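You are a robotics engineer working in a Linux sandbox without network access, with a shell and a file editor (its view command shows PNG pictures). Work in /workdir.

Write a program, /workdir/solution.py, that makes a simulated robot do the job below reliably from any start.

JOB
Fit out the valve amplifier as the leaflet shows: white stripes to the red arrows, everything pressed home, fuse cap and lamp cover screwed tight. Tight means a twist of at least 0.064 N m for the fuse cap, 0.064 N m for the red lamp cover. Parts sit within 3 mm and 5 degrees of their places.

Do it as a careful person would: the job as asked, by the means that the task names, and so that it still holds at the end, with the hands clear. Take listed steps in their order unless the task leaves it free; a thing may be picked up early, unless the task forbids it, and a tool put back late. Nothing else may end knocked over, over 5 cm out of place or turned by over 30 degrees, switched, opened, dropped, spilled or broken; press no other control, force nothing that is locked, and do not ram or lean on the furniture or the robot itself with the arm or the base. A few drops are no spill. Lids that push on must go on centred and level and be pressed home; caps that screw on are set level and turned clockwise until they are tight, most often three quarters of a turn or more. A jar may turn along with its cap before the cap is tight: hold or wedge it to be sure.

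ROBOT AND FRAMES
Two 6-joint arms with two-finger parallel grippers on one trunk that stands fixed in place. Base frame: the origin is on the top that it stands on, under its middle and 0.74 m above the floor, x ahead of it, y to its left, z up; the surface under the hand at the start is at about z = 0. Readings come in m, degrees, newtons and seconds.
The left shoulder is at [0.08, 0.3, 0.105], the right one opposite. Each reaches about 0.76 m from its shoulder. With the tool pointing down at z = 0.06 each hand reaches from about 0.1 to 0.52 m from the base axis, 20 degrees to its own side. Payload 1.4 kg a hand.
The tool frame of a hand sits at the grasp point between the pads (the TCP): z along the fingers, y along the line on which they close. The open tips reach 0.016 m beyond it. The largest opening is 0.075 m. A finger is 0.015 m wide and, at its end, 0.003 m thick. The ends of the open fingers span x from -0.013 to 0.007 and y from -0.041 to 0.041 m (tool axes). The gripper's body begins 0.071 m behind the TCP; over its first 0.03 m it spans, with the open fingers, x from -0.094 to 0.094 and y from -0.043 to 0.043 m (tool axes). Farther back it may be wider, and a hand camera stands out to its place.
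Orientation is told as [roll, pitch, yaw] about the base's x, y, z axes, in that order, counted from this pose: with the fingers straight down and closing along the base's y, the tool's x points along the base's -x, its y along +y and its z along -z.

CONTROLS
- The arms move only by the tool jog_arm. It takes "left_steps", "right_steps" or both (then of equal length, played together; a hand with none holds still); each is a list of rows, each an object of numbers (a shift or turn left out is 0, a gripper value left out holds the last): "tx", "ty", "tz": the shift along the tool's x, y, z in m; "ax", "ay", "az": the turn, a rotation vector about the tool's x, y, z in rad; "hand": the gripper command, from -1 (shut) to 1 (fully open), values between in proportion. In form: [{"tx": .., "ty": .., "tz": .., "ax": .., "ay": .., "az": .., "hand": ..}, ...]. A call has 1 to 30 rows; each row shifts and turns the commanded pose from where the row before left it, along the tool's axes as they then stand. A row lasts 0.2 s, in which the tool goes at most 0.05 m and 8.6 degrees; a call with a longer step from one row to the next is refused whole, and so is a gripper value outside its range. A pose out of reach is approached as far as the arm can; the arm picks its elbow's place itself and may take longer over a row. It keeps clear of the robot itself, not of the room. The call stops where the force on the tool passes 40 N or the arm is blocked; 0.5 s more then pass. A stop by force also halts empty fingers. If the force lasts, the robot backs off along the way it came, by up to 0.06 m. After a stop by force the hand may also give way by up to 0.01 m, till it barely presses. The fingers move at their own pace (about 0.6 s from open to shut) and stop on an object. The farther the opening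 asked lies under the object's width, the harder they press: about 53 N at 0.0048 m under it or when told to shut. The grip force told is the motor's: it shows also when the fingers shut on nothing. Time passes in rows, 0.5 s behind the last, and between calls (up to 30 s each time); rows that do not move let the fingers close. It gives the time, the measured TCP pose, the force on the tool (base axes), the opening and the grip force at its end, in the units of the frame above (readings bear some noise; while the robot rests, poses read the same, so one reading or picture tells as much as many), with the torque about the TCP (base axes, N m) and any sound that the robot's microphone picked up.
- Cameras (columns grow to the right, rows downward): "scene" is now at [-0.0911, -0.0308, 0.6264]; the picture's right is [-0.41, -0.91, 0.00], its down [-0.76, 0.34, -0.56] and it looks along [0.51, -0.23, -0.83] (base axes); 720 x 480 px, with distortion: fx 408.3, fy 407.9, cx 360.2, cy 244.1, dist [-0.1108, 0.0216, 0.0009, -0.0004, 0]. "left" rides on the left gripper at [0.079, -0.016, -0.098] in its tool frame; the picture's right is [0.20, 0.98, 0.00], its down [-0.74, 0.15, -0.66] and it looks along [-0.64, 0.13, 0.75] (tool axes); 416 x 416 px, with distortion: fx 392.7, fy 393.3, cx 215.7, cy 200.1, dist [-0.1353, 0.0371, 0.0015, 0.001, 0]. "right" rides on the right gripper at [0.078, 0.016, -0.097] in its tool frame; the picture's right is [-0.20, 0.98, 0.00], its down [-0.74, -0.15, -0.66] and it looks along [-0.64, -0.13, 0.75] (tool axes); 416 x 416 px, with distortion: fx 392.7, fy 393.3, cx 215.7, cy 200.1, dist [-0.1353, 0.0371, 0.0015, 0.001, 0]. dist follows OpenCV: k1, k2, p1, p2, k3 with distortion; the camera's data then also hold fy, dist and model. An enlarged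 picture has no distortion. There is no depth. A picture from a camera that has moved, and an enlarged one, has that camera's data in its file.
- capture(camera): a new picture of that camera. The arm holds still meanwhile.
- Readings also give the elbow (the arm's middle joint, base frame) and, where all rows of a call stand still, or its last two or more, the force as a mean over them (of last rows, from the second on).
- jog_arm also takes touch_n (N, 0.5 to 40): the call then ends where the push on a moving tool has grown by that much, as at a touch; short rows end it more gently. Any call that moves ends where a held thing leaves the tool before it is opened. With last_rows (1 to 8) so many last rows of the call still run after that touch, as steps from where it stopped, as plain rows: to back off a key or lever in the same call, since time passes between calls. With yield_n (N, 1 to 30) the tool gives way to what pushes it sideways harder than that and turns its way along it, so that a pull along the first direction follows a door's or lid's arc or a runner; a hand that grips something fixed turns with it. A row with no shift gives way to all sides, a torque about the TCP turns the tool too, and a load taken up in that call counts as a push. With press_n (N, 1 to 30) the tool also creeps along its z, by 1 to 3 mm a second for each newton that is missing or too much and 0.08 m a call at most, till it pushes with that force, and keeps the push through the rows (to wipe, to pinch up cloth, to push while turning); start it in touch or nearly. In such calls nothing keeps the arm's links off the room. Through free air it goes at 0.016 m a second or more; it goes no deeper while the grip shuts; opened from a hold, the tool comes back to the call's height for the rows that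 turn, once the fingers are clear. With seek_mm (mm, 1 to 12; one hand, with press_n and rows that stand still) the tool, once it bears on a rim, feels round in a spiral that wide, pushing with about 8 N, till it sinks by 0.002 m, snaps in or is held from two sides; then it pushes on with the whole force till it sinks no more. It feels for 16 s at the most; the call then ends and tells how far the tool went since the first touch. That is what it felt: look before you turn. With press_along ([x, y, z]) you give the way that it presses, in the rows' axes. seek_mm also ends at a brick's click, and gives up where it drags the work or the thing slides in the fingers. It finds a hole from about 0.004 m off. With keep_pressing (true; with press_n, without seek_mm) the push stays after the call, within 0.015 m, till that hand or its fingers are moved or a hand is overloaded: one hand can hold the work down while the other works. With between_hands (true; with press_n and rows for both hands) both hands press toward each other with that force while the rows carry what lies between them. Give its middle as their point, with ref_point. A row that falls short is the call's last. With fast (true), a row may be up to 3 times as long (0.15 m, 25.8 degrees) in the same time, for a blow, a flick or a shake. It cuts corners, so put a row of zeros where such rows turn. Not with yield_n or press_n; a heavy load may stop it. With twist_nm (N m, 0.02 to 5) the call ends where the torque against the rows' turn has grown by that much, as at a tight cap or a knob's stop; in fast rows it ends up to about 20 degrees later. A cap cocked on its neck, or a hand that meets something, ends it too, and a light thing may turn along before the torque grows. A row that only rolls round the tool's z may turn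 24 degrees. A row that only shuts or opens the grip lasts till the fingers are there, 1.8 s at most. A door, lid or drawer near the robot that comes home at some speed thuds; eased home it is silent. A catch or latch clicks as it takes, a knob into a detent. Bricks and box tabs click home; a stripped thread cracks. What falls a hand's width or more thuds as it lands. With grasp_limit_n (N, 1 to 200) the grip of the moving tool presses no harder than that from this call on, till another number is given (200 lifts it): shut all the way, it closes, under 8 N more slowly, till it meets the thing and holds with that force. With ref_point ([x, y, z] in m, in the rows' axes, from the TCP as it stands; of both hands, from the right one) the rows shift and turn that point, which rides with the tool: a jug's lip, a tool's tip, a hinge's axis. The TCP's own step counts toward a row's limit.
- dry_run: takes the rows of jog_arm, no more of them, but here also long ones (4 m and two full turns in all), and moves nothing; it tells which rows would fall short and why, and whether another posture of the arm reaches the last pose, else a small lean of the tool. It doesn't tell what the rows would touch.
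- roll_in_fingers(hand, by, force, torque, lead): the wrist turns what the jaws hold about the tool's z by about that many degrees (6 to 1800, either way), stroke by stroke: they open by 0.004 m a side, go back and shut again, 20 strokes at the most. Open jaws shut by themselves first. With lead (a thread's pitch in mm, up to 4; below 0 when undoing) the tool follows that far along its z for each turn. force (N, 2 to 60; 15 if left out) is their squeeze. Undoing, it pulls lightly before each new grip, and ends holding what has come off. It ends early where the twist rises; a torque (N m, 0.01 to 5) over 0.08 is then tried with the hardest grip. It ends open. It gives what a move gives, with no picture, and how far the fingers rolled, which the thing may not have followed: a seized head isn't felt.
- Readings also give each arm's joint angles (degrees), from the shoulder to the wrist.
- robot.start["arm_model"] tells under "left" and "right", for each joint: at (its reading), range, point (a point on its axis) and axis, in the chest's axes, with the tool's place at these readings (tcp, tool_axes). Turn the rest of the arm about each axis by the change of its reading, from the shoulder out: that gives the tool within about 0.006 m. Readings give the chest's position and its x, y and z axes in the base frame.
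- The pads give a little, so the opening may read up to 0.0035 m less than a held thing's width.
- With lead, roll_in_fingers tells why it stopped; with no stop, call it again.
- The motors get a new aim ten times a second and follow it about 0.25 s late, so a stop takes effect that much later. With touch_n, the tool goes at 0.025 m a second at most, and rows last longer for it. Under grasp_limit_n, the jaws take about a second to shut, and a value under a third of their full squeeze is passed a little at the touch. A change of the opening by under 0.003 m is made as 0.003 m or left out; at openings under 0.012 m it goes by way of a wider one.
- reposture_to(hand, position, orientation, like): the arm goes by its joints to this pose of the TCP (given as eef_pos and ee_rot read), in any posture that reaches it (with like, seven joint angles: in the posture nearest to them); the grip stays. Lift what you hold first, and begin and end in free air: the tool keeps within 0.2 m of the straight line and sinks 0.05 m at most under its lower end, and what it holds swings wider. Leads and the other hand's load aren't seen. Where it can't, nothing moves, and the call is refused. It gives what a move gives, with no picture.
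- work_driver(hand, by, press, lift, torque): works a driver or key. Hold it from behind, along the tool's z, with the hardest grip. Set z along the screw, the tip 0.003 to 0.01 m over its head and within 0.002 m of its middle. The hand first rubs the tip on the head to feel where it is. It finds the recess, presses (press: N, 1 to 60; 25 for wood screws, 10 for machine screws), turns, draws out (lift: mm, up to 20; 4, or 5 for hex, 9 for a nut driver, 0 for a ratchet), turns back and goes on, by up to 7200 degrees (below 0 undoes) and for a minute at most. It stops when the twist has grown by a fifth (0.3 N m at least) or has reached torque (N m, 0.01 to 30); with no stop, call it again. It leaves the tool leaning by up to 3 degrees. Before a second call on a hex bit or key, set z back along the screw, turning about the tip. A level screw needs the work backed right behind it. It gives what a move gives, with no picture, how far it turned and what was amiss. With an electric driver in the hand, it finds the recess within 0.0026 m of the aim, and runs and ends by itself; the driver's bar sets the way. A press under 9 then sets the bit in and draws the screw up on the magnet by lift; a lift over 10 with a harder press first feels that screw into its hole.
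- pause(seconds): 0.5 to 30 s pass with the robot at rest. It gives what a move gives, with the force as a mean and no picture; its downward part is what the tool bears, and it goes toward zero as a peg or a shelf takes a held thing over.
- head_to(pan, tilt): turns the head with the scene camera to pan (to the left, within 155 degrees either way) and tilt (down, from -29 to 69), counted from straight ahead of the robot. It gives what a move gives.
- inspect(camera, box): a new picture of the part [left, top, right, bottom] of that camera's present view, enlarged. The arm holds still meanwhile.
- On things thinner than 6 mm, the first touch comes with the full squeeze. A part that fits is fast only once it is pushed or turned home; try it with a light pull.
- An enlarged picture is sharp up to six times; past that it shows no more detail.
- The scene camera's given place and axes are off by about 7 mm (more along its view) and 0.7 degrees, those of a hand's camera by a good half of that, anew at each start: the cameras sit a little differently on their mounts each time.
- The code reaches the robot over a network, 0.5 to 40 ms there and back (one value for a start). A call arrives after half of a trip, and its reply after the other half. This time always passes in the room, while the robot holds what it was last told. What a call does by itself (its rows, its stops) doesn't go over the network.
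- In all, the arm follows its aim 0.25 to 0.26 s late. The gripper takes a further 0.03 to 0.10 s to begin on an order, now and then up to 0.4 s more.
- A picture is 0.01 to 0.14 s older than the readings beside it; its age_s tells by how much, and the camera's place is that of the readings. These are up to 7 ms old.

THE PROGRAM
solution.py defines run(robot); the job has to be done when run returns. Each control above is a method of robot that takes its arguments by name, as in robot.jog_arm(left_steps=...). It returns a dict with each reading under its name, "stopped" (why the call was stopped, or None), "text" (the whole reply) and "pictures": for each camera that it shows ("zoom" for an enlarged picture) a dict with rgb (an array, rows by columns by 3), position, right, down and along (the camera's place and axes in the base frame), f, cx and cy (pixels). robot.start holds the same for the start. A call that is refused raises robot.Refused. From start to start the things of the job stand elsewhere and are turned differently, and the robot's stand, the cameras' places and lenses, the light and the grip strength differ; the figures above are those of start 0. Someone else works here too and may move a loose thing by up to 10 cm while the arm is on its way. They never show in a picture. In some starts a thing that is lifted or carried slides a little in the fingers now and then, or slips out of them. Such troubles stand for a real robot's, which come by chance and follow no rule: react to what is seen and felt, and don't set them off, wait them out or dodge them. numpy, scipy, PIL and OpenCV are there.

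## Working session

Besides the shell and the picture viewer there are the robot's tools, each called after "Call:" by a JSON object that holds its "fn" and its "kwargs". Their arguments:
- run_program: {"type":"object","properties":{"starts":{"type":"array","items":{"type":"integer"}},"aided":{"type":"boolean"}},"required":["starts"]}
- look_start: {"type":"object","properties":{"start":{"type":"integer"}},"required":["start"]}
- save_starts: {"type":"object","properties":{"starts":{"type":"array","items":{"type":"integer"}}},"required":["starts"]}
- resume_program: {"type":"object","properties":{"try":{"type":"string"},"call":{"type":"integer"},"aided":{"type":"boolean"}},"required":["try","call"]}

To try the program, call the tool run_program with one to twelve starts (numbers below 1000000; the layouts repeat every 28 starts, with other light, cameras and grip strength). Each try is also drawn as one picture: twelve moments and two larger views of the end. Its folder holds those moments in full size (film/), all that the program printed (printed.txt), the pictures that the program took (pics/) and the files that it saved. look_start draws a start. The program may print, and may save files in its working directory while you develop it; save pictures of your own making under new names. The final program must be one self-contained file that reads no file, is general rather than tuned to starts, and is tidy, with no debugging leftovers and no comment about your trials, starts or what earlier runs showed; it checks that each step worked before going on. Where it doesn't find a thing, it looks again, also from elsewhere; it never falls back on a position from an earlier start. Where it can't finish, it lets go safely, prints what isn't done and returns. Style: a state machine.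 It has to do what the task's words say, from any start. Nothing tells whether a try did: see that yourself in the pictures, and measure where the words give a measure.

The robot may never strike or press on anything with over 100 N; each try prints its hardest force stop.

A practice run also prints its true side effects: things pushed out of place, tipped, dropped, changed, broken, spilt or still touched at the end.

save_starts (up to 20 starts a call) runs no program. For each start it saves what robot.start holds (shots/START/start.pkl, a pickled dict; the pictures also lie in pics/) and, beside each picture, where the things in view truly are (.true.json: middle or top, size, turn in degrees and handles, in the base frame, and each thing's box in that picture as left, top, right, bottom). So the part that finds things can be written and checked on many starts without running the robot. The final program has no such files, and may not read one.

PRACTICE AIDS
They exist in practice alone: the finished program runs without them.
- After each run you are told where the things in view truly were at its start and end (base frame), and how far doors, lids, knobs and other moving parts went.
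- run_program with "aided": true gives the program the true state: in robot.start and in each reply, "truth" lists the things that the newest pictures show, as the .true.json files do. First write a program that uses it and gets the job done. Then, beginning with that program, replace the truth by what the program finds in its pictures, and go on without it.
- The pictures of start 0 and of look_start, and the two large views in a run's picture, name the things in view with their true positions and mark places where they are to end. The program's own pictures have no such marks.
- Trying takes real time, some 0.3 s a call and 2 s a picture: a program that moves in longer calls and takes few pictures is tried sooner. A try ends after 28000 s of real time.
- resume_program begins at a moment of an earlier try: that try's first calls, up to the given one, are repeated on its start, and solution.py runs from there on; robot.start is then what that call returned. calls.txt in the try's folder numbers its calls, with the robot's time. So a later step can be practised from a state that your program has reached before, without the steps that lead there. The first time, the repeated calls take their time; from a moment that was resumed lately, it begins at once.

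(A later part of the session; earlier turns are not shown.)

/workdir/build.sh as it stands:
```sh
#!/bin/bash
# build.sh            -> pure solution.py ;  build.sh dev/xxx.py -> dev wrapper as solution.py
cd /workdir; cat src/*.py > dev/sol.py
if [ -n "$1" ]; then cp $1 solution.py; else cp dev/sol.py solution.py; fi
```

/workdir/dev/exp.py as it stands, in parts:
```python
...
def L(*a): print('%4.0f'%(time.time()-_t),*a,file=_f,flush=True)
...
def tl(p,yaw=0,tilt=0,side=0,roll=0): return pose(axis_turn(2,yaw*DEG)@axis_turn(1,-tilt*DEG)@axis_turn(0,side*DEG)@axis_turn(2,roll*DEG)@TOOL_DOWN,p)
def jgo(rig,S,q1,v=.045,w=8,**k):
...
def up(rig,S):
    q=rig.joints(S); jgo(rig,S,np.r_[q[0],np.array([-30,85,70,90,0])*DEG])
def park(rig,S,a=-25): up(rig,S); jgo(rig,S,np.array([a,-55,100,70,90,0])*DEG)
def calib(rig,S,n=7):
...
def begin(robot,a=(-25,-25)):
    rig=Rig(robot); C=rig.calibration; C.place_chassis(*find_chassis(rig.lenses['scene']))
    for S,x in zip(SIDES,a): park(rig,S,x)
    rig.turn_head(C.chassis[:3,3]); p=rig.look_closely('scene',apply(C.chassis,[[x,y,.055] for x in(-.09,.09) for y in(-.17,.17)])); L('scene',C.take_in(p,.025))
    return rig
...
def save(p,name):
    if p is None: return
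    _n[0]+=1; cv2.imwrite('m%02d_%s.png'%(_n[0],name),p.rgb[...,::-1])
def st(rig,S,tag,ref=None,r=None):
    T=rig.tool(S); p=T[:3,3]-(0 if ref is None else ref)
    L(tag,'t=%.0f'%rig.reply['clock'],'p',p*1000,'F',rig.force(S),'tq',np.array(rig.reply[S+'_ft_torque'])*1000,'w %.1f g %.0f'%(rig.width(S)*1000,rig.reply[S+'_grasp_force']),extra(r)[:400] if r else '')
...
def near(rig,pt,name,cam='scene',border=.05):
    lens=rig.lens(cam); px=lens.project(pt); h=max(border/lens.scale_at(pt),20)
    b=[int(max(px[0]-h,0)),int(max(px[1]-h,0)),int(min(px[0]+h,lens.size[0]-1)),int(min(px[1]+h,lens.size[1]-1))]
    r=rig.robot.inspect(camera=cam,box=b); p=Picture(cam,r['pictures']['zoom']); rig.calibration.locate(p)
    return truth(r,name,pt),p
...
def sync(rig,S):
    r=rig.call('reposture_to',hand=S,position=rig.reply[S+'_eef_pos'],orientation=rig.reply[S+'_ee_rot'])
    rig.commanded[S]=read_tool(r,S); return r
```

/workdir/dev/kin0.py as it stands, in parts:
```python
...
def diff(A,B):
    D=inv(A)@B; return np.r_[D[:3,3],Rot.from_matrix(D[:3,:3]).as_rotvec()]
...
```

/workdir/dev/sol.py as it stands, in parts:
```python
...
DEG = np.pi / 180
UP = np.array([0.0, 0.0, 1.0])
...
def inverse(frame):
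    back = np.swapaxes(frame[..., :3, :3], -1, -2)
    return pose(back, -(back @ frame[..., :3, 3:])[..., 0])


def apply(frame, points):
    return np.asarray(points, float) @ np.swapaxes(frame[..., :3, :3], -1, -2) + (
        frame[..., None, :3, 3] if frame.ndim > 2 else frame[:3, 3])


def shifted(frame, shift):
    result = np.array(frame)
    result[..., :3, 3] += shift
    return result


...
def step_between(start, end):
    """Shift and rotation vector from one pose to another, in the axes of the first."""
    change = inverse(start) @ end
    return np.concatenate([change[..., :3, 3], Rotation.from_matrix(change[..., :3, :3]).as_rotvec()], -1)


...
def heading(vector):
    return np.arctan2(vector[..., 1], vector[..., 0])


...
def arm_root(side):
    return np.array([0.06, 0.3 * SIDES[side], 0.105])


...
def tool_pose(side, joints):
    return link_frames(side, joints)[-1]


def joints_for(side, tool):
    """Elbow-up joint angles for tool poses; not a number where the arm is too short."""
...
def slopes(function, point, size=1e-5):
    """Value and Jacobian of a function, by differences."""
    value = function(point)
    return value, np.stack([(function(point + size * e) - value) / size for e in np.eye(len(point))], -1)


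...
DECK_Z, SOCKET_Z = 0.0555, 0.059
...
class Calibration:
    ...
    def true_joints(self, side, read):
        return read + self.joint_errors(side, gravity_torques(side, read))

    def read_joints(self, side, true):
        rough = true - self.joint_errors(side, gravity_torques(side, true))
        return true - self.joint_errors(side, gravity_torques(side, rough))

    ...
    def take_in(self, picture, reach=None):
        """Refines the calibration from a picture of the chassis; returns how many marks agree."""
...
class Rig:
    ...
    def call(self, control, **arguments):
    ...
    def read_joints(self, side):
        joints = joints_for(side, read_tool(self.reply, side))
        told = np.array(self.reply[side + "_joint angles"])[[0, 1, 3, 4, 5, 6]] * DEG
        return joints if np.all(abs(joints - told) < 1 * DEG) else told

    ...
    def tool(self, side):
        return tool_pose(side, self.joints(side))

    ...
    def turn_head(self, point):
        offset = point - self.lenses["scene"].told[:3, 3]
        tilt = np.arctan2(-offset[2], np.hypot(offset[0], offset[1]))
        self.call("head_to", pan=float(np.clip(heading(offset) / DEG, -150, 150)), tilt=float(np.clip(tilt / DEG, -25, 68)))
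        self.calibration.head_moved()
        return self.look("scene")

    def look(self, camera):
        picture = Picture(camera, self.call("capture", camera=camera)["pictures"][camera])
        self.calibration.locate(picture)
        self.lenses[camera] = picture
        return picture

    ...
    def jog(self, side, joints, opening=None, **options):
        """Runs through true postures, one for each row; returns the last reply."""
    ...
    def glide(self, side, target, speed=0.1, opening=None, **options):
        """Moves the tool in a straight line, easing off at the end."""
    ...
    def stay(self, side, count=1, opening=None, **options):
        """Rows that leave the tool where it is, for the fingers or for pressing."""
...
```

Call:
{"fn": "run_program", "kwargs": {"starts": [24,14], "aided": true}}

```text
start 24: the program ran to its end; ended at 151 s after 157 calls; force stops 0; side effects: none; picture: runs/011_start24/film.png
truly, at the start (base frame, m): white fuse middle [0.249, -0.321, 0.024], turned -92.0 degrees; pilot bulb middle [0.346, -0.48, 0.013], turned -33.0 degrees; tall valve middle [0.126, 0.186, 0.015], turned 1.0 degrees; tall valve middle [0.14, -0.002, 0.015], turned -122.0 degrees; rectifier valve middle [0.394, 0.227, 0.063], turned -88.0 degrees; blue capacitor middle [0.561, 0.179, 0.017], turned -154.0 degrees; blue capacitor middle [0.332, 0.308, 0.017], turned 108.0 degrees; short valve middle [0.183, 0.262, 0.014], turned 158.0 degrees; short valve middle [0.27, 0.223, 0.046], turned -88.0 degrees; short valve middle [0.191, -0.132, 0.014], turned 125.0 degrees; valve shield middle [0.103, -0.156, 0.018], turned 6.0 degrees; valve shield middle [0.451, -0.38, 0.026], turned -140.0 degrees; valve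 shield middle [0.454, -0.512, 0.018], turned -14.0 degrees; red lamp cover middle [0.393, -0.531, 0.009], turned 129.0 degrees; cream knob middle [0.284, -0.362, 0.017], turned 168.0 degrees; cream knob middle [0.392, -0.331, 0.017], turned -7.0 degrees
truly, at the end (base frame, m): white fuse middle [0.223, -0.21, 0.003], turned 115.0 degrees; pilot bulb middle [0.271, -0.226, 0.078], turned 24.0 degrees; tall valve middle [0.126, 0.186, 0.015], turned 1.0 degrees; tall valve middle [0.14, -0.002, 0.015], turned -122.0 degrees; rectifier valve middle [0.394, 0.227, 0.063], turned -88.0 degrees; blue capacitor middle [0.561, 0.179, 0.017], turned -154.0 degrees; blue capacitor middle [0.332, 0.308, 0.017], turned 108.0 degrees; short valve middle [0.183, 0.262, 0.014], turned 158.0 degrees; short valve middle [0.27, 0.223, 0.046], turned -88.0 degrees; short valve middle [0.191, -0.132, 0.014], turned 125.0 degrees; valve shield middle [0.103, -0.156, 0.018], turned 6.0 degrees; valve shield middle [0.425, -0.389, 0.026], turned -162.0 degrees; valve shield middle [0.454, -0.512, 0.018], turned -14.0 degrees; fuse cap middle [0.565, -0.473, 0.009], turned 47.0 degrees; red lamp cover middle [0.393, -0.531, 0.009], turned 129.0 degrees; cream knob middle [0.277, -0.084, 0.068], turned -131.0 degrees

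start 14: the program crashed; ended at 99 s after 88 calls; force stops 0; side effects: none; picture: runs/011_start14/film.png
truly, at the start (base frame, m): white fuse middle [0.248, -0.422, 0.024], turned -89.0 degrees; pilot bulb middle [0.375, -0.592, 0.013], turned 37.0 degrees; tall valve middle [0.18, 0.047, 0.015], turned -145.0 degrees; tall valve middle [0.391, 0.079, 0.058], turned -90.0 degrees; rectifier valve middle [0.552, 0.113, 0.017], turned -33.0 degrees; blue capacitor middle [0.173, -0.063, 0.017], turned -152.0 degrees; blue capacitor middle [0.519, 0.252, 0.017], turned 102.0 degrees; short valve middle [0.169, -0.129, 0.014], turned -163.0 degrees; short valve middle [0.173, 0.18, 0.014], turned 1.0 degrees; short valve middle [0.277, 0.211, 0.014], turned -3.0 degrees; valve shield middle [0.147, -0.481, 0.018], turned -40.0 degrees; valve shield middle [0.125, -0.6, 0.018], turned 144.0 degrees; valve shield middle [0.595, -0.595, 0.018], turned -157.0 degrees; fuse cap middle [0.182, -0.348, 0.009], turned 81.0 degrees; red lamp cover middle [0.457, -0.497, 0.016], turned 91.0 degrees; cream knob middle [0.192, -0.231, 0.009], turned 100.0 degrees
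truly, at the end (base frame, m): white fuse middle [0.248, -0.422, 0.024], turned -89.0 degrees; pilot bulb middle [0.375, -0.592, 0.013], turned 37.0 degrees; tall valve middle [0.18, 0.047, 0.015], turned -145.0 degrees; tall valve middle [0.391, 0.079, 0.058], turned -90.0 degrees; rectifier valve middle [0.552, 0.113, 0.017], turned -33.0 degrees; blue capacitor middle [0.173, -0.063, 0.017], turned -152.0 degrees; blue capacitor middle [0.519, 0.252, 0.017], turned 102.0 degrees; short valve middle [0.169, -0.129, 0.014], turned -163.0 degrees; short valve middle [0.173, 0.18, 0.014], turned 1.0 degrees; short valve middle [0.277, 0.211, 0.014], turned -3.0 degrees; valve shield middle [0.147, -0.481, 0.018], turned -40.0 degrees; valve shield middle [0.125, -0.6, 0.018], turned 144.0 degrees; valve shield middle [0.595, -0.595, 0.018], turned -157.0 degrees; fuse cap middle [0.182, -0.348, 0.009], turned 81.0 degrees; red lamp cover middle [0.457, -0.497, 0.016], turned 91.0 degrees; cream knob middle [0.192, -0.231, 0.009], turned 100.0 degrees
Traceback (most recent call last):
  File "solution.py", line 24, in run
    jgo(rig,S,shifted(G,UP*.04)); C.take_in(rig.look(S),.004); rig.glide(S,shifted(G,UP*.012)); p=rig.look(S); L('in',C.take_in(p)); save(p,'hover')
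                                                               ~~~~~~~~~^^^^^^^^^^^^^^^^^^^^^^
  File "/workdir/dev/sol.py", line 589, in glide
    return self.jog(side, joints, opening, **options)
           ~~~~~~~~^^^^^^^^^^^^^^^^^^^^^^^^^^^^^^^^^^
  File "/workdir/dev/exp.py", line 58, in j
    r=jog(side,*a,**k); q=np.reshape(a[0],(-1,6))[-1]
  File "/workdir/dev/sol.py", line 570, in jog
    reply = self.call("jog_arm", **{side + "_steps": rows[first:first + 30]}, **options)
  File "/workdir/dev/sol.py", line 490, in call
    raise Trouble(f"{control} was refused: {refusal}") from None
sol.Trouble: jog_arm was refused: row 1 steps farther than a row can; nothing moved
```

```bash
cd /workdir; cat runs/011_start14/log.txt | grep -v ' cal ' | sed "s/'size.*'yaw'/yaw/" | cut -c1-330; grep -A200 ===== runs/011_start24/log.txt | sed "s/'size.*'yaw'/yaw/; s/tq \[[^]]*\]//" | cut -c1-200
```

```text
  23 scene 100
  51 d 0 t=25 p [ 0.  -0.2  2.1] F [-0.3  0.7  2.9] tq [-40.  20.  20.] w 0.0 g 40 
  51 [-0.2  0.4  0.2 -0.3 -0.5 -0. ]
  53 d 4 t=27 p [ 0.  -0.2  2. ] F [-1.7 -0.9  5.1] tq [-50.  70. -10.] w 0.0 g 40 
  53 [-0.2  0.7  0.8 -1.1 -0.4  0. ]
  54 d 8 t=29 p [-0.  -0.3  1.8] F [-2.7  0.1  9.1] tq [-90. 140. -30.] w 0.0 g 41 
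  54 [-0.1  1.   1.6 -2.1 -0.3 -0. ]
  56 d 12 t=31 p [-0.  -0.3  1.6] F [-2.5 -0.3 12.3] tq [-160.  170.  -50.] w 0.0 g 41 
  56 [-0.1  1.2  2.3 -3.1 -0.3 -0. ]
  59 d 16 t=33 p [-0.2 -0.3  1. ] F [-6.5 -1.  17.3] tq [-150.  250.  -30.] w 0.0 g 41 
  59 [-0.1  1.9  2.6 -3.7 -0.3 -0. ]
  64 d 20 t=35 p [ 0.2  0.2 -0.7] F [-6.4 -3.3 19.1] tq [-70. 240.  20.] w 0.0 g 41 
  64 [-0.1  2.2  2.9 -4.  -0.2 -0. ]
  69 d 24 t=38 p [ 1.4  0.7 -1.8] F [-8.3 -2.2 20.8] tq [-120.  260.  -30.] w 0.0 g 40 
  69 [-0.1  2.7  3.  -4.1 -0.  -0. ]
  73 d 28 t=40 p [ 4.7  1.4 -2.3] F [-8.8 -2.2 22.6] tq [-120.  210.   20.] w 0.0 g 40 
  73 [-0.1  3.1  3.3 -3.7 -0.2 -0. ]
  85 d 0 t=46 p [ 0.5 -0.1  1.8] F [0.7 0.7 0.7] tq [-10.  10.  10.] w 0.0 g 40 
  85 [-0.1  0.4  0.1 -0.1 -0.2  0. ]
  91 d 4 t=48 p [ 0.6 -0.1 -0.3] F [ 1.2 -0.5  2.6] tq [-70.  10.  20.] w 0.0 g 40 
  91 [-0.   0.5  0.4 -0.4 -0.2 -0.1]
  97 d 8 t=50 p [ 0.8 -0.1 -0.6] F [ 1.8 -0.5  6.3] tq [-130.   90.   40.] w 0.0 g 41 
  97 [-0.1  0.7  1.1 -1.3 -0.2 -0.1]
 104 d 12 t=52 p [ 0.7  0.3 -0.9] F [ 2.4 -2.3  8.9] tq [-120.  120.   70.] w 0.0 g 40 
 104 [-0.1  1.   1.6 -2.  -0.  -0.1]
 110 d 16 t=54 p [ 0.4  0.4 -1.5] F [ 3.7 -2.8 11.7] tq [-110.  150.   50.] w 0.0 g 40 
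 110 [ 0.4  1.3  1.9 -2.7  0.7 -0. ]
 117 d 20 t=56 p [ 0.5  0.4 -1.8] F [ 5.1 -3.8 14.6] tq [-130.  170.   50.] w 0.0 g 40 
 117 [ 0.5  1.6  2.4 -3.5  0.8 -0.1]
 123 d 24 t=58 p [ 0.3  0.2 -2.1] F [ 5.2 -4.3 17.3] tq [-150.  190.   80.] w 0.0 g 40 
 123 [ 0.8  2.   2.7 -4.2  1.3 -0.2]
 125 d 28 t=61 p [ 0.3  0.2 -2.3] F [ 5.1 -6.2 19.3] tq [-110.  200.   90.] w 0.0 g 40 
 125 [ 1.   2.4  3.1 -4.9  1.6 -0.4]
 129 d 0 t=68 p [-0.1 -0.6  1.1] F [0.  0.4 1.1] tq [-60.  50.   0.] w 0.0 g 41 
 129 [ 0.3  0.4 -0.  -0.2  0.4  0.5]
 131 d 4 t=70 p [ 0.5 -0.5  0.2] F [ 0.2 -0.3  4.2] tq [ 10.  30. -10.] w 0.0 g 40 
 131 [ 0.3  0.5  0.6 -0.8  0.3  0.4]
 133 d 8 t=72 p [ 0.7 -1.3 -0. ] F [-0.7  1.1  6.8] tq [-50. 160. -30.] w 0.0 g 41 
 133 [ 0.2  0.8  1.2 -1.6 -0.   0.3]
 136 d 12 t=74 p [ 0.7 -1.7 -0.3] F [-3.6  0.8 10. ] tq [-70. 150.  20.] w 0.0 g 41 
 136 [ 0.2  1.4  1.6 -2.3 -0.4  0.3]
 140 d 16 t=76 p [ 0.5 -1.4 -0.6] F [-3.5  0.8 14.8] tq [-80. 190. -10.] w 0.0 g 40 
 140 [-0.1  1.7  2.2 -3.1 -0.7  0.1]
 143 d 20 t=78 p [ 0.5 -1.5 -0.9] F [-5.5  1.3 18.7] tq [-110.  270.  -10.] w 0.0 g 41 
 143 [-0.2  2.2  2.6 -3.8 -0.8 -0. ]
 147 d 24 t=80 p [-0.  -1.3 -3.1] F [-8.2  1.1 18.8] tq [-140.  190.  -60.] w 0.0 g 41 
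 147 [-0.5  2.7  2.6 -4.1 -1.2 -0.3]
 151 d 28 t=83 p [ 0.1 -1.3 -3.8] F [-9.4  0.8 22.2] tq [-220.  200.  -80.] w 0.0 g 40 
 151 [-0.6  3.   3.2 -4.9 -1.4 -0.4]
 172 ===== {'name': 'cream knob', 'centre': [0.192, -0.231, 0.009], yaw: 100.0, 'tilt': 0, 'foot_top_z': [0.0, 0.017]}
 187 shut t=97 p [-0.7 -0.6 31. ] F [ 0.3 -0.5  0.2] tq [-20.  20.  10.] w 0.0 g 34 
 157 ===== {'name': 'cream knob', 'centre': [0.284, -0.362, 0.017], yaw: 168.0, 'tilt': 0, 'foot_top_z': [0.008, 0.025]}
 175 shut t=94 p [-0.3  0.9  0.9] F [-0.3 -0.4  1.7]  w 17.5 g 26 
 191 in 40
 192 {'name': 'cream knob', 'centre': [0.277, -0.082, 0.089], yaw: -131.0, 'tilt': 1, 'foot_top_z': [0.081, 0.098]} [278.1 -84.7  68.5]
 193 d 3 t=100 p [-2.2  0.6  3.5] F [1.3 1.2 1.5]  w 17.5 g 26 
 195 d -2 t=101 p [-0.9  0.5 -0.9] F [0.6 0.1 0.9]  w 17.5 g 26 
 197 d -6 t=102 p [-0.9  0.6 -4. ] F [-1.   0.8  0.8]  w 17.5 g 26 
 197 {'name': 'cream knob', 'centre': [0.277, -0.084, 0.072], yaw: -131.0, 'tilt': 0, 'foot_top_z': [0.064, 0.081]}
 200 d -10 t=102 p [-1.1  0.4 -7.7] F [-1.2 -0.1  2.3]  w 17.5 g 26 
 203 d -14 t=103 p [-1.1  0.5 -8. ] F [0.7 0.9 5.2]  w 17.5 g 26 
 206 d -18 t=104 p [-1.   0.6 -8.2] F [3.6 4.4 7.6]  w 17.5 g 26 
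 208 d -22 t=104 p [-1.2  0.4 -8.3] F [ 3.4  4.2 10.1]  w 17.5 g 27 
 210 d -26 t=105 p [-1.3  0.3 -8.5] F [ 3.3  4.3 13.7]  w 17.5 g 26 
 212 d -30 t=106 p [-1.4  0.6 -9.7] F [ 3.   5.2 15.1]  w 17.5 g 26 heard: snap
 213 {'name': 'cream knob', 'centre': [0.277, -0.084, 0.068], yaw: -131.0, 'tilt': 0, 'foot_top_z': [0.059, 0.076]}
 216 end {'name': 'cream knob', 'centre': [0.277, -0.084, 0.068], yaw: -131.0, 'tilt': 0, 'foot_top_z': [0.059, 0.076]}
 216 ===== {'name': 'white fuse', 'centre': [0.249, -0.321, 0.024], yaw: -92.0, 'tilt': 0, 'foot_top_z': [0.008, 0.04]}
 224 shut t=116 p [ 0.5 -0.   0. ] F [ 1.6 -0.1  1.6]  w 4.9 g 32 
 235 in 36
 236 {'name': 'white fuse', 'centre': [0.276, -0.163, 0.107], yaw: -49.0, 'tilt': 1, 'foot_top_z': [0.091, 0.123]} [ 278.5 -164.8   79.5]
 238 d 3 t=122 p [-0.5  1.9  2.7] F [2.3 0.6 1.6]  w 4.9 g 32 
 239 d -2 t=122 p [-0.6  2.1  1.2] F [-0.7  0.4  3.6]  w 4.9 g 32 
 241 d -6 t=123 p [-0.5  2.1  1. ] F [ 1.5  2.1 10.3]  w 4.9 g 32 
 241 {'name': 'white fuse', 'centre': [0.278, -0.162, 0.097], yaw: -48.0, 'tilt': 0, 'foot_top_z': [0.081, 0.113]}
 243 d -10 t=124 p [-1.   1.8  0.9] F [ 3.4  3.3 10. ]  w 4.9 g 32 
 246 d -14 t=124 p [-1.   1.8  0.7] F [ 2.9  4.1 12.2]  w 4.9 g 32 
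 248 d -18 t=125 p [-1.1  1.9  0.3] F [ 1.3  2.5 17.3]  w 4.9 g 32 
 252 d -22 t=126 p [-1.9  1.8  0.1] F [-1.7  1.3 16.1]  w 4.9 g 32 
 256 d -26 t=127 p [-1.6  1.4  0.1] F [-2.   0.8 18.1]  w 4.9 g 33 
 257 {'name': 'white fuse', 'centre': [0.278, -0.163, 0.097], yaw: -48.0, 'tilt': 2, 'foot_top_z': [0.081, 0.113]}
 267 end {'name': 'white fuse', 'centre': [0.223, -0.21, 0.003], yaw: 115.0, 'tilt': 90, 'foot_top_z': [0.0, 0.007]}
 267 ===== {'name': 'pilot bulb', 'centre': [0.346, -0.48, 0.013], yaw: -33.0, 'tilt': 0, 'foot_top_z': [0.0, 0.026]}
 285 shut t=137 p [-0.5 -1.3 -0.6] F [-0.1  0.4 -0.1]  w 8.0 g 37 
 292 in 8
 293 {'name': 'pilot bulb', 'centre': [0.278, -0.226, 0.093], yaw: 17.0, 'tilt': 2, 'foot_top_z': [0.08, 0.106]} [ 279.1 -227.    67.5]
 294 d 3 t=143 p [-0.8  0.6  3.2] F [-4.5 -0.2 -0.4]  w 8.0 g 36 
 294 d -2 t=144 p [-0.5  0.5  1.3] F [-0.2 -0.3  5. ]  w 8.0 g 37 
 295 d -6 t=144 p [-0.4  0.1  1.2] F [2.7 1.4 8.7]  w 8.0 g 37 
 295 {'name': 'pilot bulb', 'centre': [0.279, -0.227, 0.082], yaw: 18.0, 'tilt': 2, 'foot_top_z': [0.069, 0.095]}
 296 d -10 t=145 p [-0.7  0.3  0.9] F [ 2.3  0.7 11.6]  w 8.0 g 36 
 298 d -14 t=146 p [-0.6  0.2  0.7] F [ 1.5  1.6 13.8]  w 8.0 g 37 
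 301 d -18 t=146 p [-0.7  0.   0.4] F [ 0.2  2.  16.3]  w 8.0 g 37 
 305 d -22 t=147 p [-0.8  0.3  0.2] F [ 2.3  2.8 20.1]  w 8.0 g 36 
 310 d -26 t=148 p [-0.8  0.3 -0.1] F [ 0.1  0.9 22.2]  w 8.0 g 36 
 310 {'name': 'pilot bulb', 'centre': [0.279, -0.227, 0.082], yaw: 18.0, 'tilt': 2, 'foot_top_z': [0.069, 0.095]}
 321 end {'name': 'pilot bulb', 'centre': [0.271, -0.226, 0.078], yaw: 24.0, 'tilt': 36, 'foot_top_z': [0.064, 0.092]}
```

```bash
cd /workdir
cat > /tmp/v.py <<'E'
import sys,pickle,glob; sys.path[:0]=['/workdir','/workdir/dev']
from sol import *
np.set_printoptions(precision=2,suppress=True,linewidth=200)
D=[];Tq=[]
for f in sorted(glob.glob('runs/011_*/k*.pkl')):
    rec=pickle.load(open(f,'rb'))
    for S,qc,q,F,M in rec:
        T=tool_pose(S,q); J=slopes(lambda x: step_between(T,tool_pose(S,x)),q)[1]; R=T[:3,:3]
        J=np.r_[R@J[:3],R@J[3:]]; D.append(qc-q); Tq.append(-J.T@np.r_[F,M])
D=np.array(D);Tq=np.array(Tq)
for j in range(6):
    A=np.c_[D[:,j],np.ones(len(D))]; c=np.linalg.lstsq(A,Tq[:,j],rcond=None)[0]; print(j,c,(A@c-Tq[:,j]).std().round(3),Tq[:,j].std().round(3))
print(np.c_[D/DEG,Tq][3::4])
E
python3 /tmp/v.py
```

```text
0 [95.43  0.02] 0.327 0.61
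1 [95.26  0.03] 0.503 1.473
2 [83.38  0.31] 0.285 1.504
3 [0.8  0.13] 0.208 0.209
4 [12.21  0.06] 0.135 0.193
5 [ 3.01 -0.02] 0.064 0.065
[[ 0.16  1.36  1.59 -2.32 -0.36  0.28 -0.52  2.09  2.23 -0.09 -0.05  0.03]
 [-0.57  2.95  3.19 -4.94 -1.35 -0.44 -0.92  4.61  4.55 -0.45 -0.37 -0.05]
 [-0.13  1.2   2.32 -3.11 -0.27 -0.   -0.09  2.61  3.29  0.36  0.01 -0.02]
 [-0.13  3.09  3.28 -3.68 -0.19 -0.02 -0.24  4.9   5.14  0.02  0.16 -0.01]
 [-0.06  1.04  1.57 -2.04 -0.04 -0.08  0.69  2.04  2.33  0.02  0.08 -0.04]
 [ 0.98  2.37  3.1  -4.93  1.56 -0.36  1.86  4.46  5.11  0.09  0.23 -0.11]
 [-0.1   0.91  1.37 -1.83 -0.26 -0.3  -0.37  2.16  2.23  0.25 -0.08  0.06]
 [-0.52  3.12  2.15 -2.7  -1.33 -0.3  -0.44  4.08  3.33 -0.12 -0.4   0.  ]
 [-0.22  1.22  1.31 -1.6  -0.34 -0.16 -0.12  2.19  2.31  0.33  0.05 -0.05]
 [-0.02  2.93  2.3  -1.23  0.11 -0.03 -0.13  4.07  3.15 -0.05  0.13 -0.07]
 [ 0.03  0.99  0.78 -1.37  0.03 -0.12  0.35  1.64  1.8   0.18  0.14 -0.09]
 [ 0.63  2.03  2.61 -4.3   1.51 -0.4   1.26  4.33  4.42  0.33  0.46 -0.1 ]]
```

```bash
cd /workdir; cat >> dev/exp.py <<'E'
KQ=np.array([85,85,85,12,12,12.])
def fpush(rig,S,T,point,force,n=2,**k):
    q=joints_for(S,T); loc=apply(inverse(T),point); J=slopes(lambda x: apply(tool_pose(S,x),loc),q)[1]
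    q1=q+J.T@(-UP*force)/KQ; q0=rig.calibration.true_joints(S,joints_for(S,rig.commanded[S]))
    return rig.jog(S,np.r_[q0+(q1-q0)*np.linspace(0,1,n+1)[1:,None],[q1,q1]],**k)
E
cat > dev/e5.py <<'E'
import sys; sys.path.insert(0,'/workdir/dev')
from exp import *
def run(robot):
    rig=begin(robot); C=rig.calibration; S='right'
    calib(rig,S,5)
    c=apply(C.chassis,[-.033,-.04,DECK_Z]); az=heading(c-arm_root(S))/DEG
    T=tl([0,0,0],az,30); T[:3,3]=c-T[:3,2]*.016
    jgo(rig,S,shifted(T,UP*.05),opening=0); rig.glide(S,shifted(T,UP*.002))
    for f in (5,10,15,20):
        r=fpush(rig,S,T,c,f); st(rig,S,'f %d'%f,T[:3,3],r); L((joints_for(S,rig.commanded[S])-rig.read_joints(S))/DEG)
    fpush(rig,S,T,c,0,4); rig.glide(S,shifted(T,UP*.05))
    park(rig,S); rig.turn_head(apply(C.chassis,[-.03,-.22,0])); r=robot.capture(camera='scene'); tru=r['truth']
    r=robot.inspect(camera='scene',box=[300,100,719,479]); tru+=r['truth']
    for name,xy,z,gz in (('white fuse',(-.0635,-.086),.081,.006),('fuse cap',(-.0635,-.086),.081,.005),('pilot bulb',(-.0635,-.148),.069,.004)):
        os=[o for o in tru if o['name']==name and o['tilt']<5 and .14<np.hypot(*(np.array(o['centre'][:2])-arm_root(S)[:2]))<.42]
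        if not os: continue
        o=os[0]; L('=====',o); c=np.array(o['centre']); foot,top=o['foot_top_z']; goal=apply(C.chassis,[*xy,z])
        g=np.r_[c[:2],top+gz]; T=tl(g,heading(c-arm_root(S))/DEG); T[:3,3]+=T[:3,0]*.001
        up(rig,S); jgo(rig,S,shifted(T,UP*.05),opening=o['size'][0]+.016); rig.glide(S,T); save(rig.look(S),'at')
        r=rig.stay(S,1,0,grasp_limit_n=200); st(rig,S,'shut',g,r); h=rig.tool(S)[2,3]-foot
        rig.glide(S,shifted(T,UP*.1),.08); G=tl(goal+UP*h,heading(goal-arm_root(S))/DEG)
        jgo(rig,S,shifted(G,UP*.04)); C.take_in(rig.look(S),.004); rig.glide(S,shifted(G,UP*.012)); p=rig.look(S); L('in',C.take_in(p)); save(p,'hover')
        o2,p=near(rig,goal+UP*.02,name,S,.03); L(o2,goal*1000); save(p,'hz'); 
        if not o2: continue
        d=goal-np.array(o2['centre']); d[2]=0; d+=rig.tool(S)[:3,3]-G[:3,3]; d[2]=0; G=shifted(G,d); ref=G[:3,3]
        for d in (3,-5):
            r=rig.glide(S,shifted(G,UP*d/1000)); st(rig,S,'d %d'%d,ref,r)
        L(near(rig,goal,name,S,.03)[0])
        if name=='fuse cap':
            for k in range(2):
                r=rig.call('roll_in_fingers',hand=S,by=540,force=20,torque=.08,lead=1); st(rig,S,'roll',ref,r); L(near(rig,goal,name,S,.03)[0])
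        else:
            if rig.tool(S)[2,3]>ref[2]-.002:
                r=rig.stay(S,5,press_n=8,seek_mm=4); st(rig,S,'seek',ref,r); L(near(rig,goal,name,S,.03)[0]); sync(rig,S)
            for k in range(10):
                if 'heard' in r['text']: break
                z0=rig.tool(S)[2,3]; r=fpush(rig,S,shifted(rig.tool(S),-UP*.003),goal,min(3*k+3,24)); st(rig,S,'f %d'%k,ref,r)
            o2,p=near(rig,goal,name,S,.03); L(o2); save(p,'in')
        sync(rig,S); rig.stay(S,1,o['size'][0]+.012); rig.glide(S,shifted(rig.tool(S),UP*.04)); o2,p=near(rig,goal,name,S,.03); L('end',o2); save(p,'end')
E
./build.sh dev/e5.py
```

```text
(no output)
```

Call:
{"fn": "run_program", "kwargs": {"starts": [12,15], "aided": true}}

```text
start 12: the program crashed; ended at 60 s after 54 calls; force stops 0; side effects: none; picture: runs/012_start12/film.png
truly, at the start (base frame, m): white fuse middle [0.268, -0.338, 0.024], turned -90.0 degrees; pilot bulb middle [0.112, -0.088, 0.013], turned -76.0 degrees; tall valve middle [0.272, 0.299, 0.015], turned 99.0 degrees; tall valve middle [0.471, 0.009, 0.015], turned 176.0 degrees; rectifier valve middle [0.159, 0.008, 0.017], turned 20.0 degrees; blue capacitor middle [0.41, 0.298, 0.017], turned 93.0 degrees; blue capacitor middle [0.453, 0.241, 0.049], turned -90.0 degrees; short valve middle [0.532, 0.254, 0.014], turned -50.0 degrees; short valve middle [0.154, 0.243, 0.014], turned -133.0 degrees; short valve middle [0.329, 0.179, 0.046], turned -90.0 degrees; valve shield middle [0.586, -0.387, 0.018], turned -172.0 degrees; valve shield middle [0.227, -0.547, 0.018], turned 97.0 degrees; valve shield middle [0.468, -0.509, 0.018], turned -105.0 degrees; fuse cap middle [0.326, -0.345, 0.017], turned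 -152.0 degrees; red lamp cover middle [0.191, -0.228, 0.009], turned -95.0 degrees; cream knob middle [0.124, -0.167, 0.009], turned -97.0 degrees
truly, at the end (base frame, m): pilot bulb middle [0.112, -0.088, 0.013], turned -76.0 degrees; tall valve middle [0.272, 0.299, 0.015], turned 99.0 degrees; tall valve middle [0.471, 0.009, 0.015], turned 176.0 degrees; rectifier valve middle [0.159, 0.008, 0.017], turned 20.0 degrees; blue capacitor middle [0.41, 0.298, 0.017], turned 93.0 degrees; blue capacitor middle [0.453, 0.241, 0.049], turned -90.0 degrees; short valve middle [0.532, 0.254, 0.014], turned -50.0 degrees; short valve middle [0.154, 0.243, 0.014], turned -133.0 degrees; short valve middle [0.329, 0.179, 0.046], turned -90.0 degrees; valve shield middle [0.227, -0.547, 0.018], turned 97.0 degrees; valve shield middle [0.468, -0.509, 0.018], turned -105.0 degrees; red lamp cover middle [0.191, -0.228, 0.009], turned -95.0 degrees; cream knob middle [0.143, -0.378, 0.009], turned 38.0 degrees; cream knob middle [0.124, -0.167, 0.009], turned -97.0 degrees; cream knob middle [0.17, -0.538, 0.009], turned -126.0 degrees; amplifier chassis middle [0.345, -0.08, 0.062], turned -90.0 degrees
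Traceback (most recent call last):
  File "solution.py", line 28, in run
    L(near(rig,goal,name,S,.03)[0])
      ~~~~^^^^^^^^^^^^^^^^^^^^^
  File "/workdir/dev/exp.py", line 53, in near
    r=rig.robot.inspect(camera=cam,box=b); p=Picture(cam,r['pictures']['zoom']); rig.calibration.locate(p)
Refused: -257 is not a number from 0 to 416

start 15: the program ran to its end; ended at 242 s after 115 calls; force stops 0; side effects: none; picture: runs/012_start15/film.png
truly, at the start (base frame, m): pilot bulb middle [0.345, -0.416, 0.021], turned -47.0 degrees; tall valve middle [0.179, 0.013, 0.015], turned 119.0 degrees; tall valve middle [0.184, -0.086, 0.015], turned 125.0 degrees; rectifier valve middle [0.389, 0.16, 0.063], turned -91.0 degrees; blue capacitor middle [0.595, 0.2, 0.017], turned 28.0 degrees; blue capacitor middle [0.451, 0.159, 0.049], turned -91.0 degrees; short valve middle [0.175, -0.246, 0.014], turned -138.0 degrees; short valve middle [0.086, 0.077, 0.014], turned 174.0 degrees; short valve middle [0.555, 0.083, 0.014], turned 122.0 degrees; valve shield middle [0.561, -0.506, 0.018], turned 82.0 degrees; valve shield middle [0.124, -0.591, 0.018], turned 130.0 degrees; valve shield middle [0.313, -0.534, 0.025], turned 30.0 degrees; fuse cap middle [0.241, -0.483, 0.017], turned -2.0 degrees; red lamp cover middle [0.102, -0.478, 0.009], turned -21.0 degrees; cream knob middle [0.255, -0.633, 0.009], turned -132.0 degrees; cream knob middle [0.421, -0.418, 0.017], turned 115.0 degrees
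truly, at the end (base frame, m): white fuse middle [0.294, -0.268, 0.058], turned 152.0 degrees; pilot bulb middle [0.277, -0.326, 0.07], turned -30.0 degrees; tall valve middle [0.179, 0.013, 0.015], turned 119.0 degrees; tall valve middle [0.184, -0.086, 0.015], turned 125.0 degrees; rectifier valve middle [0.389, 0.16, 0.063], turned -91.0 degrees; blue capacitor middle [0.595, 0.2, 0.017], turned 28.0 degrees; blue capacitor middle [0.451, 0.159, 0.049], turned -91.0 degrees; short valve middle [0.175, -0.246, 0.014], turned -138.0 degrees; short valve middle [0.086, 0.077, 0.014], turned 174.0 degrees; short valve middle [0.555, 0.083, 0.014], turned 122.0 degrees; valve shield middle [0.124, -0.591, 0.018], turned 130.0 degrees; fuse cap middle [0.277, -0.264, 0.087], turned -10.0 degrees; red lamp cover middle [0.102, -0.478, 0.009], turned -21.0 degrees; cream knob middle [0.55, -0.596, 0.009], turned 114.0 degrees; amplifier chassis middle [0.345, -0.18, 0.062], turned -90.0 degrees; amplifier parts board middle [0.361, -0.476, 0.01], turned -91.0 degrees
```

```bash
cd /workdir; cat runs/012_*/log.txt | grep -v ' cal ' | sed "s/'size.*'yaw'/yaw/; s/'name': //" | cut -c1-400
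```

```text
  19 scene 100
  56 f 5 t=24 p [-1.7 -1.9  0.7] F [-0.6  0.1  7.2] tq [-60.  60.  20.] w 0.0 g 46 
  56 [-0.   1.4  1.1  1.6  0.1  0.1]
  60 f 10 t=25 p [-2.3 -1.9  0.5] F [-0.8 -0.8 10.1] tq [-30.  60.  40.] w 0.0 g 46 
  60 [0.  2.3 2.2 3.6 0.2 0.1]
  62 f 15 t=26 p [-3.2 -1.8 -0.4] F [-0.4 -0.5 14.2] tq [-20.  60.  10.] w 0.0 g 45 
  62 [0.  3.  3.4 5.6 0.3 0.1]
  64 f 20 t=28 p [-4.6 -2.9 -3.5] F [-1.1 -0.3 18.8] tq [-10.  10.  30.] w 0.0 g 46 
  64 [0.1 3.4 4.5 7.5 0.3 0. ]
  72 ===== {'white fuse', 'centre': [0.268, -0.338, 0.024], yaw: -90.0, 'tilt': 0, 'foot_top_z': [0.008, 0.04]}
  75 shut t=41 p [-1.5 -1.4  1.8] F [ 0.3 -0.1  0.2] tq [ 0. 30. 20.] w 0.0 g 46 
  83 in 37
  84 None [ 269.3 -162.8   81. ]
  84 ===== {'fuse cap', 'centre': [0.326, -0.345, 0.017], yaw: -152.0, 'tilt': 0, 'foot_top_z': [0.008, 0.026]}
  97 shut t=52 p [ 0.2 -0.6  1.3] F [-0.9 -0.1  0.3] tq [-10.  20.   0.] w 0.0 g 46 
 109 in 34
 110 {'fuse cap', 'centre': [0.322, -0.343, 0.017], yaw: -167.0, 'tilt': 0, 'foot_top_z': [0.008, 0.026]} [ 267.8 -164.4   81. ]
 113 d 3 t=60 p [0.4 0.4 3.1] F [-2.7 -5.7 -3.4] tq [ 90. -10.  70.] w 0.0 g 46 
 116 d -5 t=60 p [ 0.2 -0.1 -2.5] F [1.2 1.3 1.8] tq [-50.  40.  10.] w 0.0 g 46 
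   8 scene 100
  50 f 5 t=24 p [-1.5 -1.3  1.9] F [-0.6  0.   7.1] tq [-100.   20.  -20.] w 0.0 g 45 
  50 [ 0.1  1.   1.6  1.2 -0.1  0.1]
  53 f 10 t=25 p [-2.  -1.5  1.4] F [-1.6 -0.4 12.2] tq [-60.  30. -30.] w 0.0 g 45 
  53 [ 0.2  1.9  2.6  3.3 -0.   0.1]
  57 f 15 t=26 p [-3.  -2.  -0.3] F [-1.  -0.3 14.3] tq [-30. -30. -40.] w 0.0 g 45 
  57 [-0.1  2.5  3.6  5.5 -0.3 -0.1]
  61 f 20 t=27 p [-4.1 -2.5 -2. ] F [ 0.2  0.1 18.7] tq [-60. -20. -20.] w 0.0 g 45 
  61 [ 0.   3.2  4.5  7.6 -0.3 -0.1]
  72 ===== {'white fuse', 'centre': [0.268, -0.438, 0.024], yaw: -90.0, 'tilt': 0, 'foot_top_z': [0.008, 0.04]}
  76 shut t=40 p [ 0.3 -0.5  2.7] F [0.  0.  1.5] tq [10.  0.  0.] w 4.8 g 59 
  85 in 34
  86 {'white fuse', 'centre': [0.275, -0.264, 0.112], yaw: -48.0, 'tilt': 1, 'foot_top_z': [0.096, 0.128]} [ 274.5 -265.9   81. ]
  87 d 3 t=45 p [1.8 1.  5.6] F [1.2 0.6 2.3] tq [-60.  50. -30.] w 4.8 g 60 
  90 d -5 t=46 p [1.3 0.5 0.1] F [1.9 0.5 4.5] tq [-10.  60.   0.] w 4.8 g 60 
  91 {'white fuse', 'centre': [0.276, -0.266, 0.097], yaw: -48.0, 'tilt': 1, 'foot_top_z': [0.081, 0.113]}
 137 seek t=63 p [ 1.5  0.4 -0.4] F [-0.5  1.6 11.2] tq [-110.   30.  -70.] w 4.8 g 60 the right tool went since the first touch: [0.0001, -0.0002, 0.0]
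 138 {'white fuse', 'centre': [0.276, -0.266, 0.097], yaw: -48.0, 'tilt': 0, 'foot_top_z': [0.081, 0.113]}
 142 f 0 t=65 p [1.3 0.3 0.1] F [1.8 0.6 7.4] tq [-20.  40. -10.] w 4.8 g 60 
 143 f 1 t=67 p [ 1.3  0.2 -0. ] F [ 3.2  0.  10.4] tq [-50.  20.   0.] w 4.8 g 60 
 144 f 2 t=68 p [ 1.2  0.3 -0.3] F [ 0.8 -0.2 11.8] tq [-50. -30. -20.] w 4.8 g 60 
 146 f 3 t=69 p [ 1.3  0.  -0.4] F [ 1.6  1.3 14.7] tq [-60.  60.  20.] w 4.8 g 60 
 147 f 4 t=70 p [ 1.3 -0.  -0.8] F [ 1.7  0.1 17.4] tq [-50.  40.  20.] w 4.8 g 60 
 148 f 5 t=72 p [ 1.3 -0.1 -0.9] F [ 2.6  0.2 20.6] tq [-110.   90.  -10.] w 4.8 g 60 
 149 f 6 t=73 p [ 1.1  0.  -1.2] F [-1.1  0.2 21.7] tq [-60.  10.  30.] w 4.8 g 60 
 150 f 7 t=74 p [ 1.2 -0.  -1.4] F [ 1.   1.  24.6] tq [-110.   60.  -20.] w 4.8 g 60 
 151 f 8 t=76 p [ 1.2 -0.  -1.4] F [ 0.4  1.1 24.5] tq [-130.   50.   40.] w 4.8 g 60 
 153 f 9 t=77 p [ 1.2 -0.  -1.4] F [ 0.2  0.7 25.2] tq [-80.  10.  30.] w 4.8 g 60 
 154 {'white fuse', 'centre': [0.276, -0.266, 0.097], yaw: -48.0, 'tilt': 0, 'foot_top_z': [0.081, 0.113]}
 161 end {'white fuse', 'centre': [0.291, -0.258, 0.07], yaw: -91.0, 'tilt': 151, 'foot_top_z': [0.054, 0.086]}
 161 ===== {'fuse cap', 'centre': [0.241, -0.483, 0.017], yaw: -2.0, 'tilt': 0, 'foot_top_z': [0.008, 0.026]}
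 171 shut t=86 p [-0.9  0.5 -1. ] F [0.7 0.2 0.4] tq [40. 10. 30.] w 18.9 g 60 
 185 in 16
 186 {'fuse cap', 'centre': [0.276, -0.264, 0.101], yaw: 51.0, 'tilt': 0, 'foot_top_z': [0.092, 0.11]} [ 275.6 -265.1   81. ]
 189 d 3 t=92 p [-0.1  0.9  1.4] F [1.2 0.1 1.1] tq [-40.  50. -20.] w 18.9 g 60 
 192 d -5 t=93 p [ 0.7  1.1 -4.5] F [0.8 0.2 3.5] tq [-20. 140.  10.] w 18.6 g 60 
 193 {'fuse cap', 'centre': [0.277, -0.264, 0.087], yaw: 51.0, 'tilt': 0, 'foot_top_z': [0.078, 0.096]}
 246 roll t=135 p [  0.1   0.9 -10. ] F [2.2 0.3 0.3] tq [-30.  30. -30.] w 74.9 g 0 fingers rolled: 11.0 | strokes: 2 | stopped: the twist at the wrist rose to the torque asked for
 247 {'fuse cap', 'centre': [0.277, -0.264, 0.087], yaw: 38.0, 'tilt': 0, 'foot_top_z': [0.078, 0.096]}
 342 roll t=198 p [ -1.5  -1.6 -14. ] F [0.7 0.1 0.8] tq [  0. -40. -20.] w 74.9 g 0 fingers rolled: 52.0 | strokes: 3
 344 {'fuse cap', 'centre': [0.277, -0.264, 0.087], yaw: -10.0, 'tilt': 0, 'foot_top_z': [0.078, 0.096]}
 350 end {'fuse cap', 'centre': [0.277, -0.264, 0.087], yaw: -10.0, 'tilt': 0, 'foot_top_z': [0.078, 0.096]}
 350 ===== {'pilot bulb', 'centre': [0.345, -0.416, 0.021], yaw: -47.0, 'tilt': 0, 'foot_top_z': [0.008, 0.034]}
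 361 shut t=209 p [-0.6  0.2  2.1] F [ 0.3 -0.6  1.4] tq [30. 20.  0.] w 7.7 g 61 
 365 in 8
 366 {'pilot bulb', 'centre': [0.278, -0.327, 0.096], yaw: -32.0, 'tilt': 2, 'foot_top_z': [0.083, 0.109]} [ 274.9 -328.2   69. ]
 367 d 3 t=214 p [-0.1  1.   3.3] F [ 1.1 -0.8  1.2] tq [ 30.  60. -10.] w 7.7 g 60 
 370 d -5 t=214 p [ 0.   0.8 -0.8] F [3.1 0.5 6.5] tq [ 10. -10. -30.] w 7.7 g 59 
 370 {'pilot bulb', 'centre': [0.275, -0.327, 0.082], yaw: -31.0, 'tilt': 2, 'foot_top_z': [0.069, 0.095]}
 404 seek t=225 p [  2.2   0.8 -11.6] F [ 0.6 -0.3  1.2] tq [70. 30.  0.] w 7.7 g 60 the right tool went since the first touch: [0.0027, -0.0003, -0.0113] | stopped in row 5 (right hand): it sank and bears again, or is held from two sides; the commanded pose is now the measured one
 405 {'pilot bulb', 'centre': [0.277, -0.326, 0.071], yaw: -31.0, 'tilt': 3, 'foot_top_z': [0.057, 0.084]}
 410 f 0 t=227 p [  2.8   0.7 -12.3] F [1.3 0.5 4.5] tq [-30. -10.   0.] w 7.7 g 60 
 413 f 1 t=228 p [  3.    0.7 -12.5] F [2.3 0.2 8.4] tq [-60. -20. -10.] w 7.7 g 60 
 416 f 2 t=230 p [  3.1   0.7 -12.8] F [ 1.9 -0.4 10.6] tq [-10.  10.  20.] w 7.7 g 60 
 418 f 3 t=231 p [  3.3   0.5 -13.1] F [ 0.5 -0.4 12.7] tq [30.  0. 10.] w 7.7 g 60 
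 421 f 4 t=232 p [  3.4   0.5 -13.3] F [ 1.  -0.4 15. ] tq [30. 20. 10.] w 7.7 g 60 
 424 f 5 t=234 p [  3.5   0.3 -13.5] F [-0.1 -0.8 17.3] tq [-20.  60. -40.] w 7.7 g 60 
 427 f 6 t=235 p [  3.3   0.  -13.7] F [-0.6  0.8 21.2] tq [-60. -40. -30.] w 7.7 g 60 
 429 f 7 t=236 p [  3.2  -0.1 -14. ] F [ 1.4 -0.8 23.2] tq [-50. -30. -10.] w 7.7 g 60 
 431 f 8 t=238 p [  3.2  -0.2 -14. ] F [ 0.1 -0.1 23.5] tq [ 10. -10. -40.] w 7.7 g 60 
 432 f 9 t=239 p [  3.2  -0.2 -14. ] F [ 0.5  0.6 23.5] tq [-10. -10.  20.] w 7.7 g 60 
 433 {'pilot bulb', 'centre': [0.277, -0.326, 0.07], yaw: -30.0, 'tilt': 3, 'foot_top_z': [0.057, 0.083]}
 435 end {'pilot bulb', 'centre': [0.277, -0.326, 0.07], yaw: -30.0, 'tilt': 0, 'foot_top_z': [0.057, 0.083]}
```

```bash
cd /workdir
cat > /tmp/v.py <<'E'
import sys,pickle,glob; sys.path[:0]=['/workdir','/workdir/dev']
from sol import *
np.set_printoptions(precision=2,suppress=True,linewidth=200)
for run in ('010_start2','010_start24'):
    rec=pickle.load(open(f'runs/{run}/rec.pkl','rb')); rec=[r for r in rec if r[0]=='left']
    qc=np.array([r[1] for r in rec])/DEG; q=np.array([r[2] for r in rec])/DEG; mv=np.diff(q,axis=0); lag=(qc-q)[1:]
    free=np.abs(lag).max(1)<1
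    for j in range(6):
        out=[]
        for lo,hi in ((-200,-5),(-5,-.5),(-.5,-.05),(-.05,.05),(.05,.5),(.5,5),(5,200)):
            m=free&(mv[:,j]>lo)&(mv[:,j]<=hi); out.append('%2d:%5.2f~%.2f'%(m.sum(),np.median(lag[m,j]) if m.any() else 0,lag[m,j].std() if m.any() else 0))
        print(j,' | '.join(out))
E
python3 /tmp/v.py
```

```text
0  3:-0.35~0.08 |  7:-0.15~0.24 | 29: 0.12~0.21 | 29: 0.09~0.17 | 29: 0.15~0.14 |  3: 0.38~0.10 |  6: 0.45~0.26
1  4:-0.36~0.27 |  4:-0.24~0.46 | 23:-0.13~0.33 | 42:-0.07~0.18 | 26:-0.03~0.19 |  3: 0.21~0.13 |  4: 0.27~0.18
2  4:-0.29~0.11 | 33:-0.42~0.22 |  6:-0.47~0.30 |  4:-0.15~0.15 | 17: 0.31~0.29 | 37: 0.19~0.29 |  5: 0.32~0.24
3  8:-0.39~0.12 | 33:-0.27~0.23 | 17:-0.32~0.26 |  8: 0.25~0.26 |  3: 0.39~0.09 | 32: 0.29~0.19 |  5: 0.37~0.12
4  8:-0.20~0.14 |  2:-0.03~0.04 | 19: 0.04~0.19 | 54: 0.06~0.17 | 15: 0.06~0.23 |  2: 0.27~0.06 |  6: 0.29~0.12
5  6:-0.29~0.20 |  5: 0.13~0.26 | 22: 0.06~0.22 | 41: 0.05~0.20 | 22: 0.04~0.17 |  4: 0.32~0.17 |  6: 0.37~0.25
0  2:-0.32~0.12 |  6:-0.21~0.07 | 27:-0.00~0.10 | 49: 0.06~0.12 | 34: 0.12~0.13 |  2: 0.44~0.15 |  6: 0.44~0.08
1  3:-0.28~0.30 |  6:-0.20~0.22 | 23:-0.48~0.26 | 57:-0.30~0.28 | 28:-0.13~0.28 |  2: 0.11~0.22 |  7: 0.36~0.11
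2  7:-0.70~0.27 | 45:-0.46~0.19 |  1:-0.27~0.00 |  5: 0.11~0.38 | 13: 0.21~0.35 | 47: 0.11~0.27 |  8: 0.01~0.24
3  8:-0.11~0.31 | 57:-0.23~0.29 |  8:-0.11~0.28 |  2:-0.56~0.34 |  0: 0.00~0.00 | 46: 0.23~0.18 |  5: 0.50~0.20
4  7: 0.03~0.09 |  3: 0.09~0.31 | 27: 0.13~0.19 | 57: 0.14~0.17 | 24: 0.20~0.26 |  2: 0.31~0.31 |  6: 0.42~0.18
5  6:-0.33~0.24 |  1: 0.04~0.00 | 29:-0.03~0.14 | 53: 0.06~0.13 | 30: 0.10~0.15 |  1: 0.32~0.00 |  6: 0.32~0.10
```

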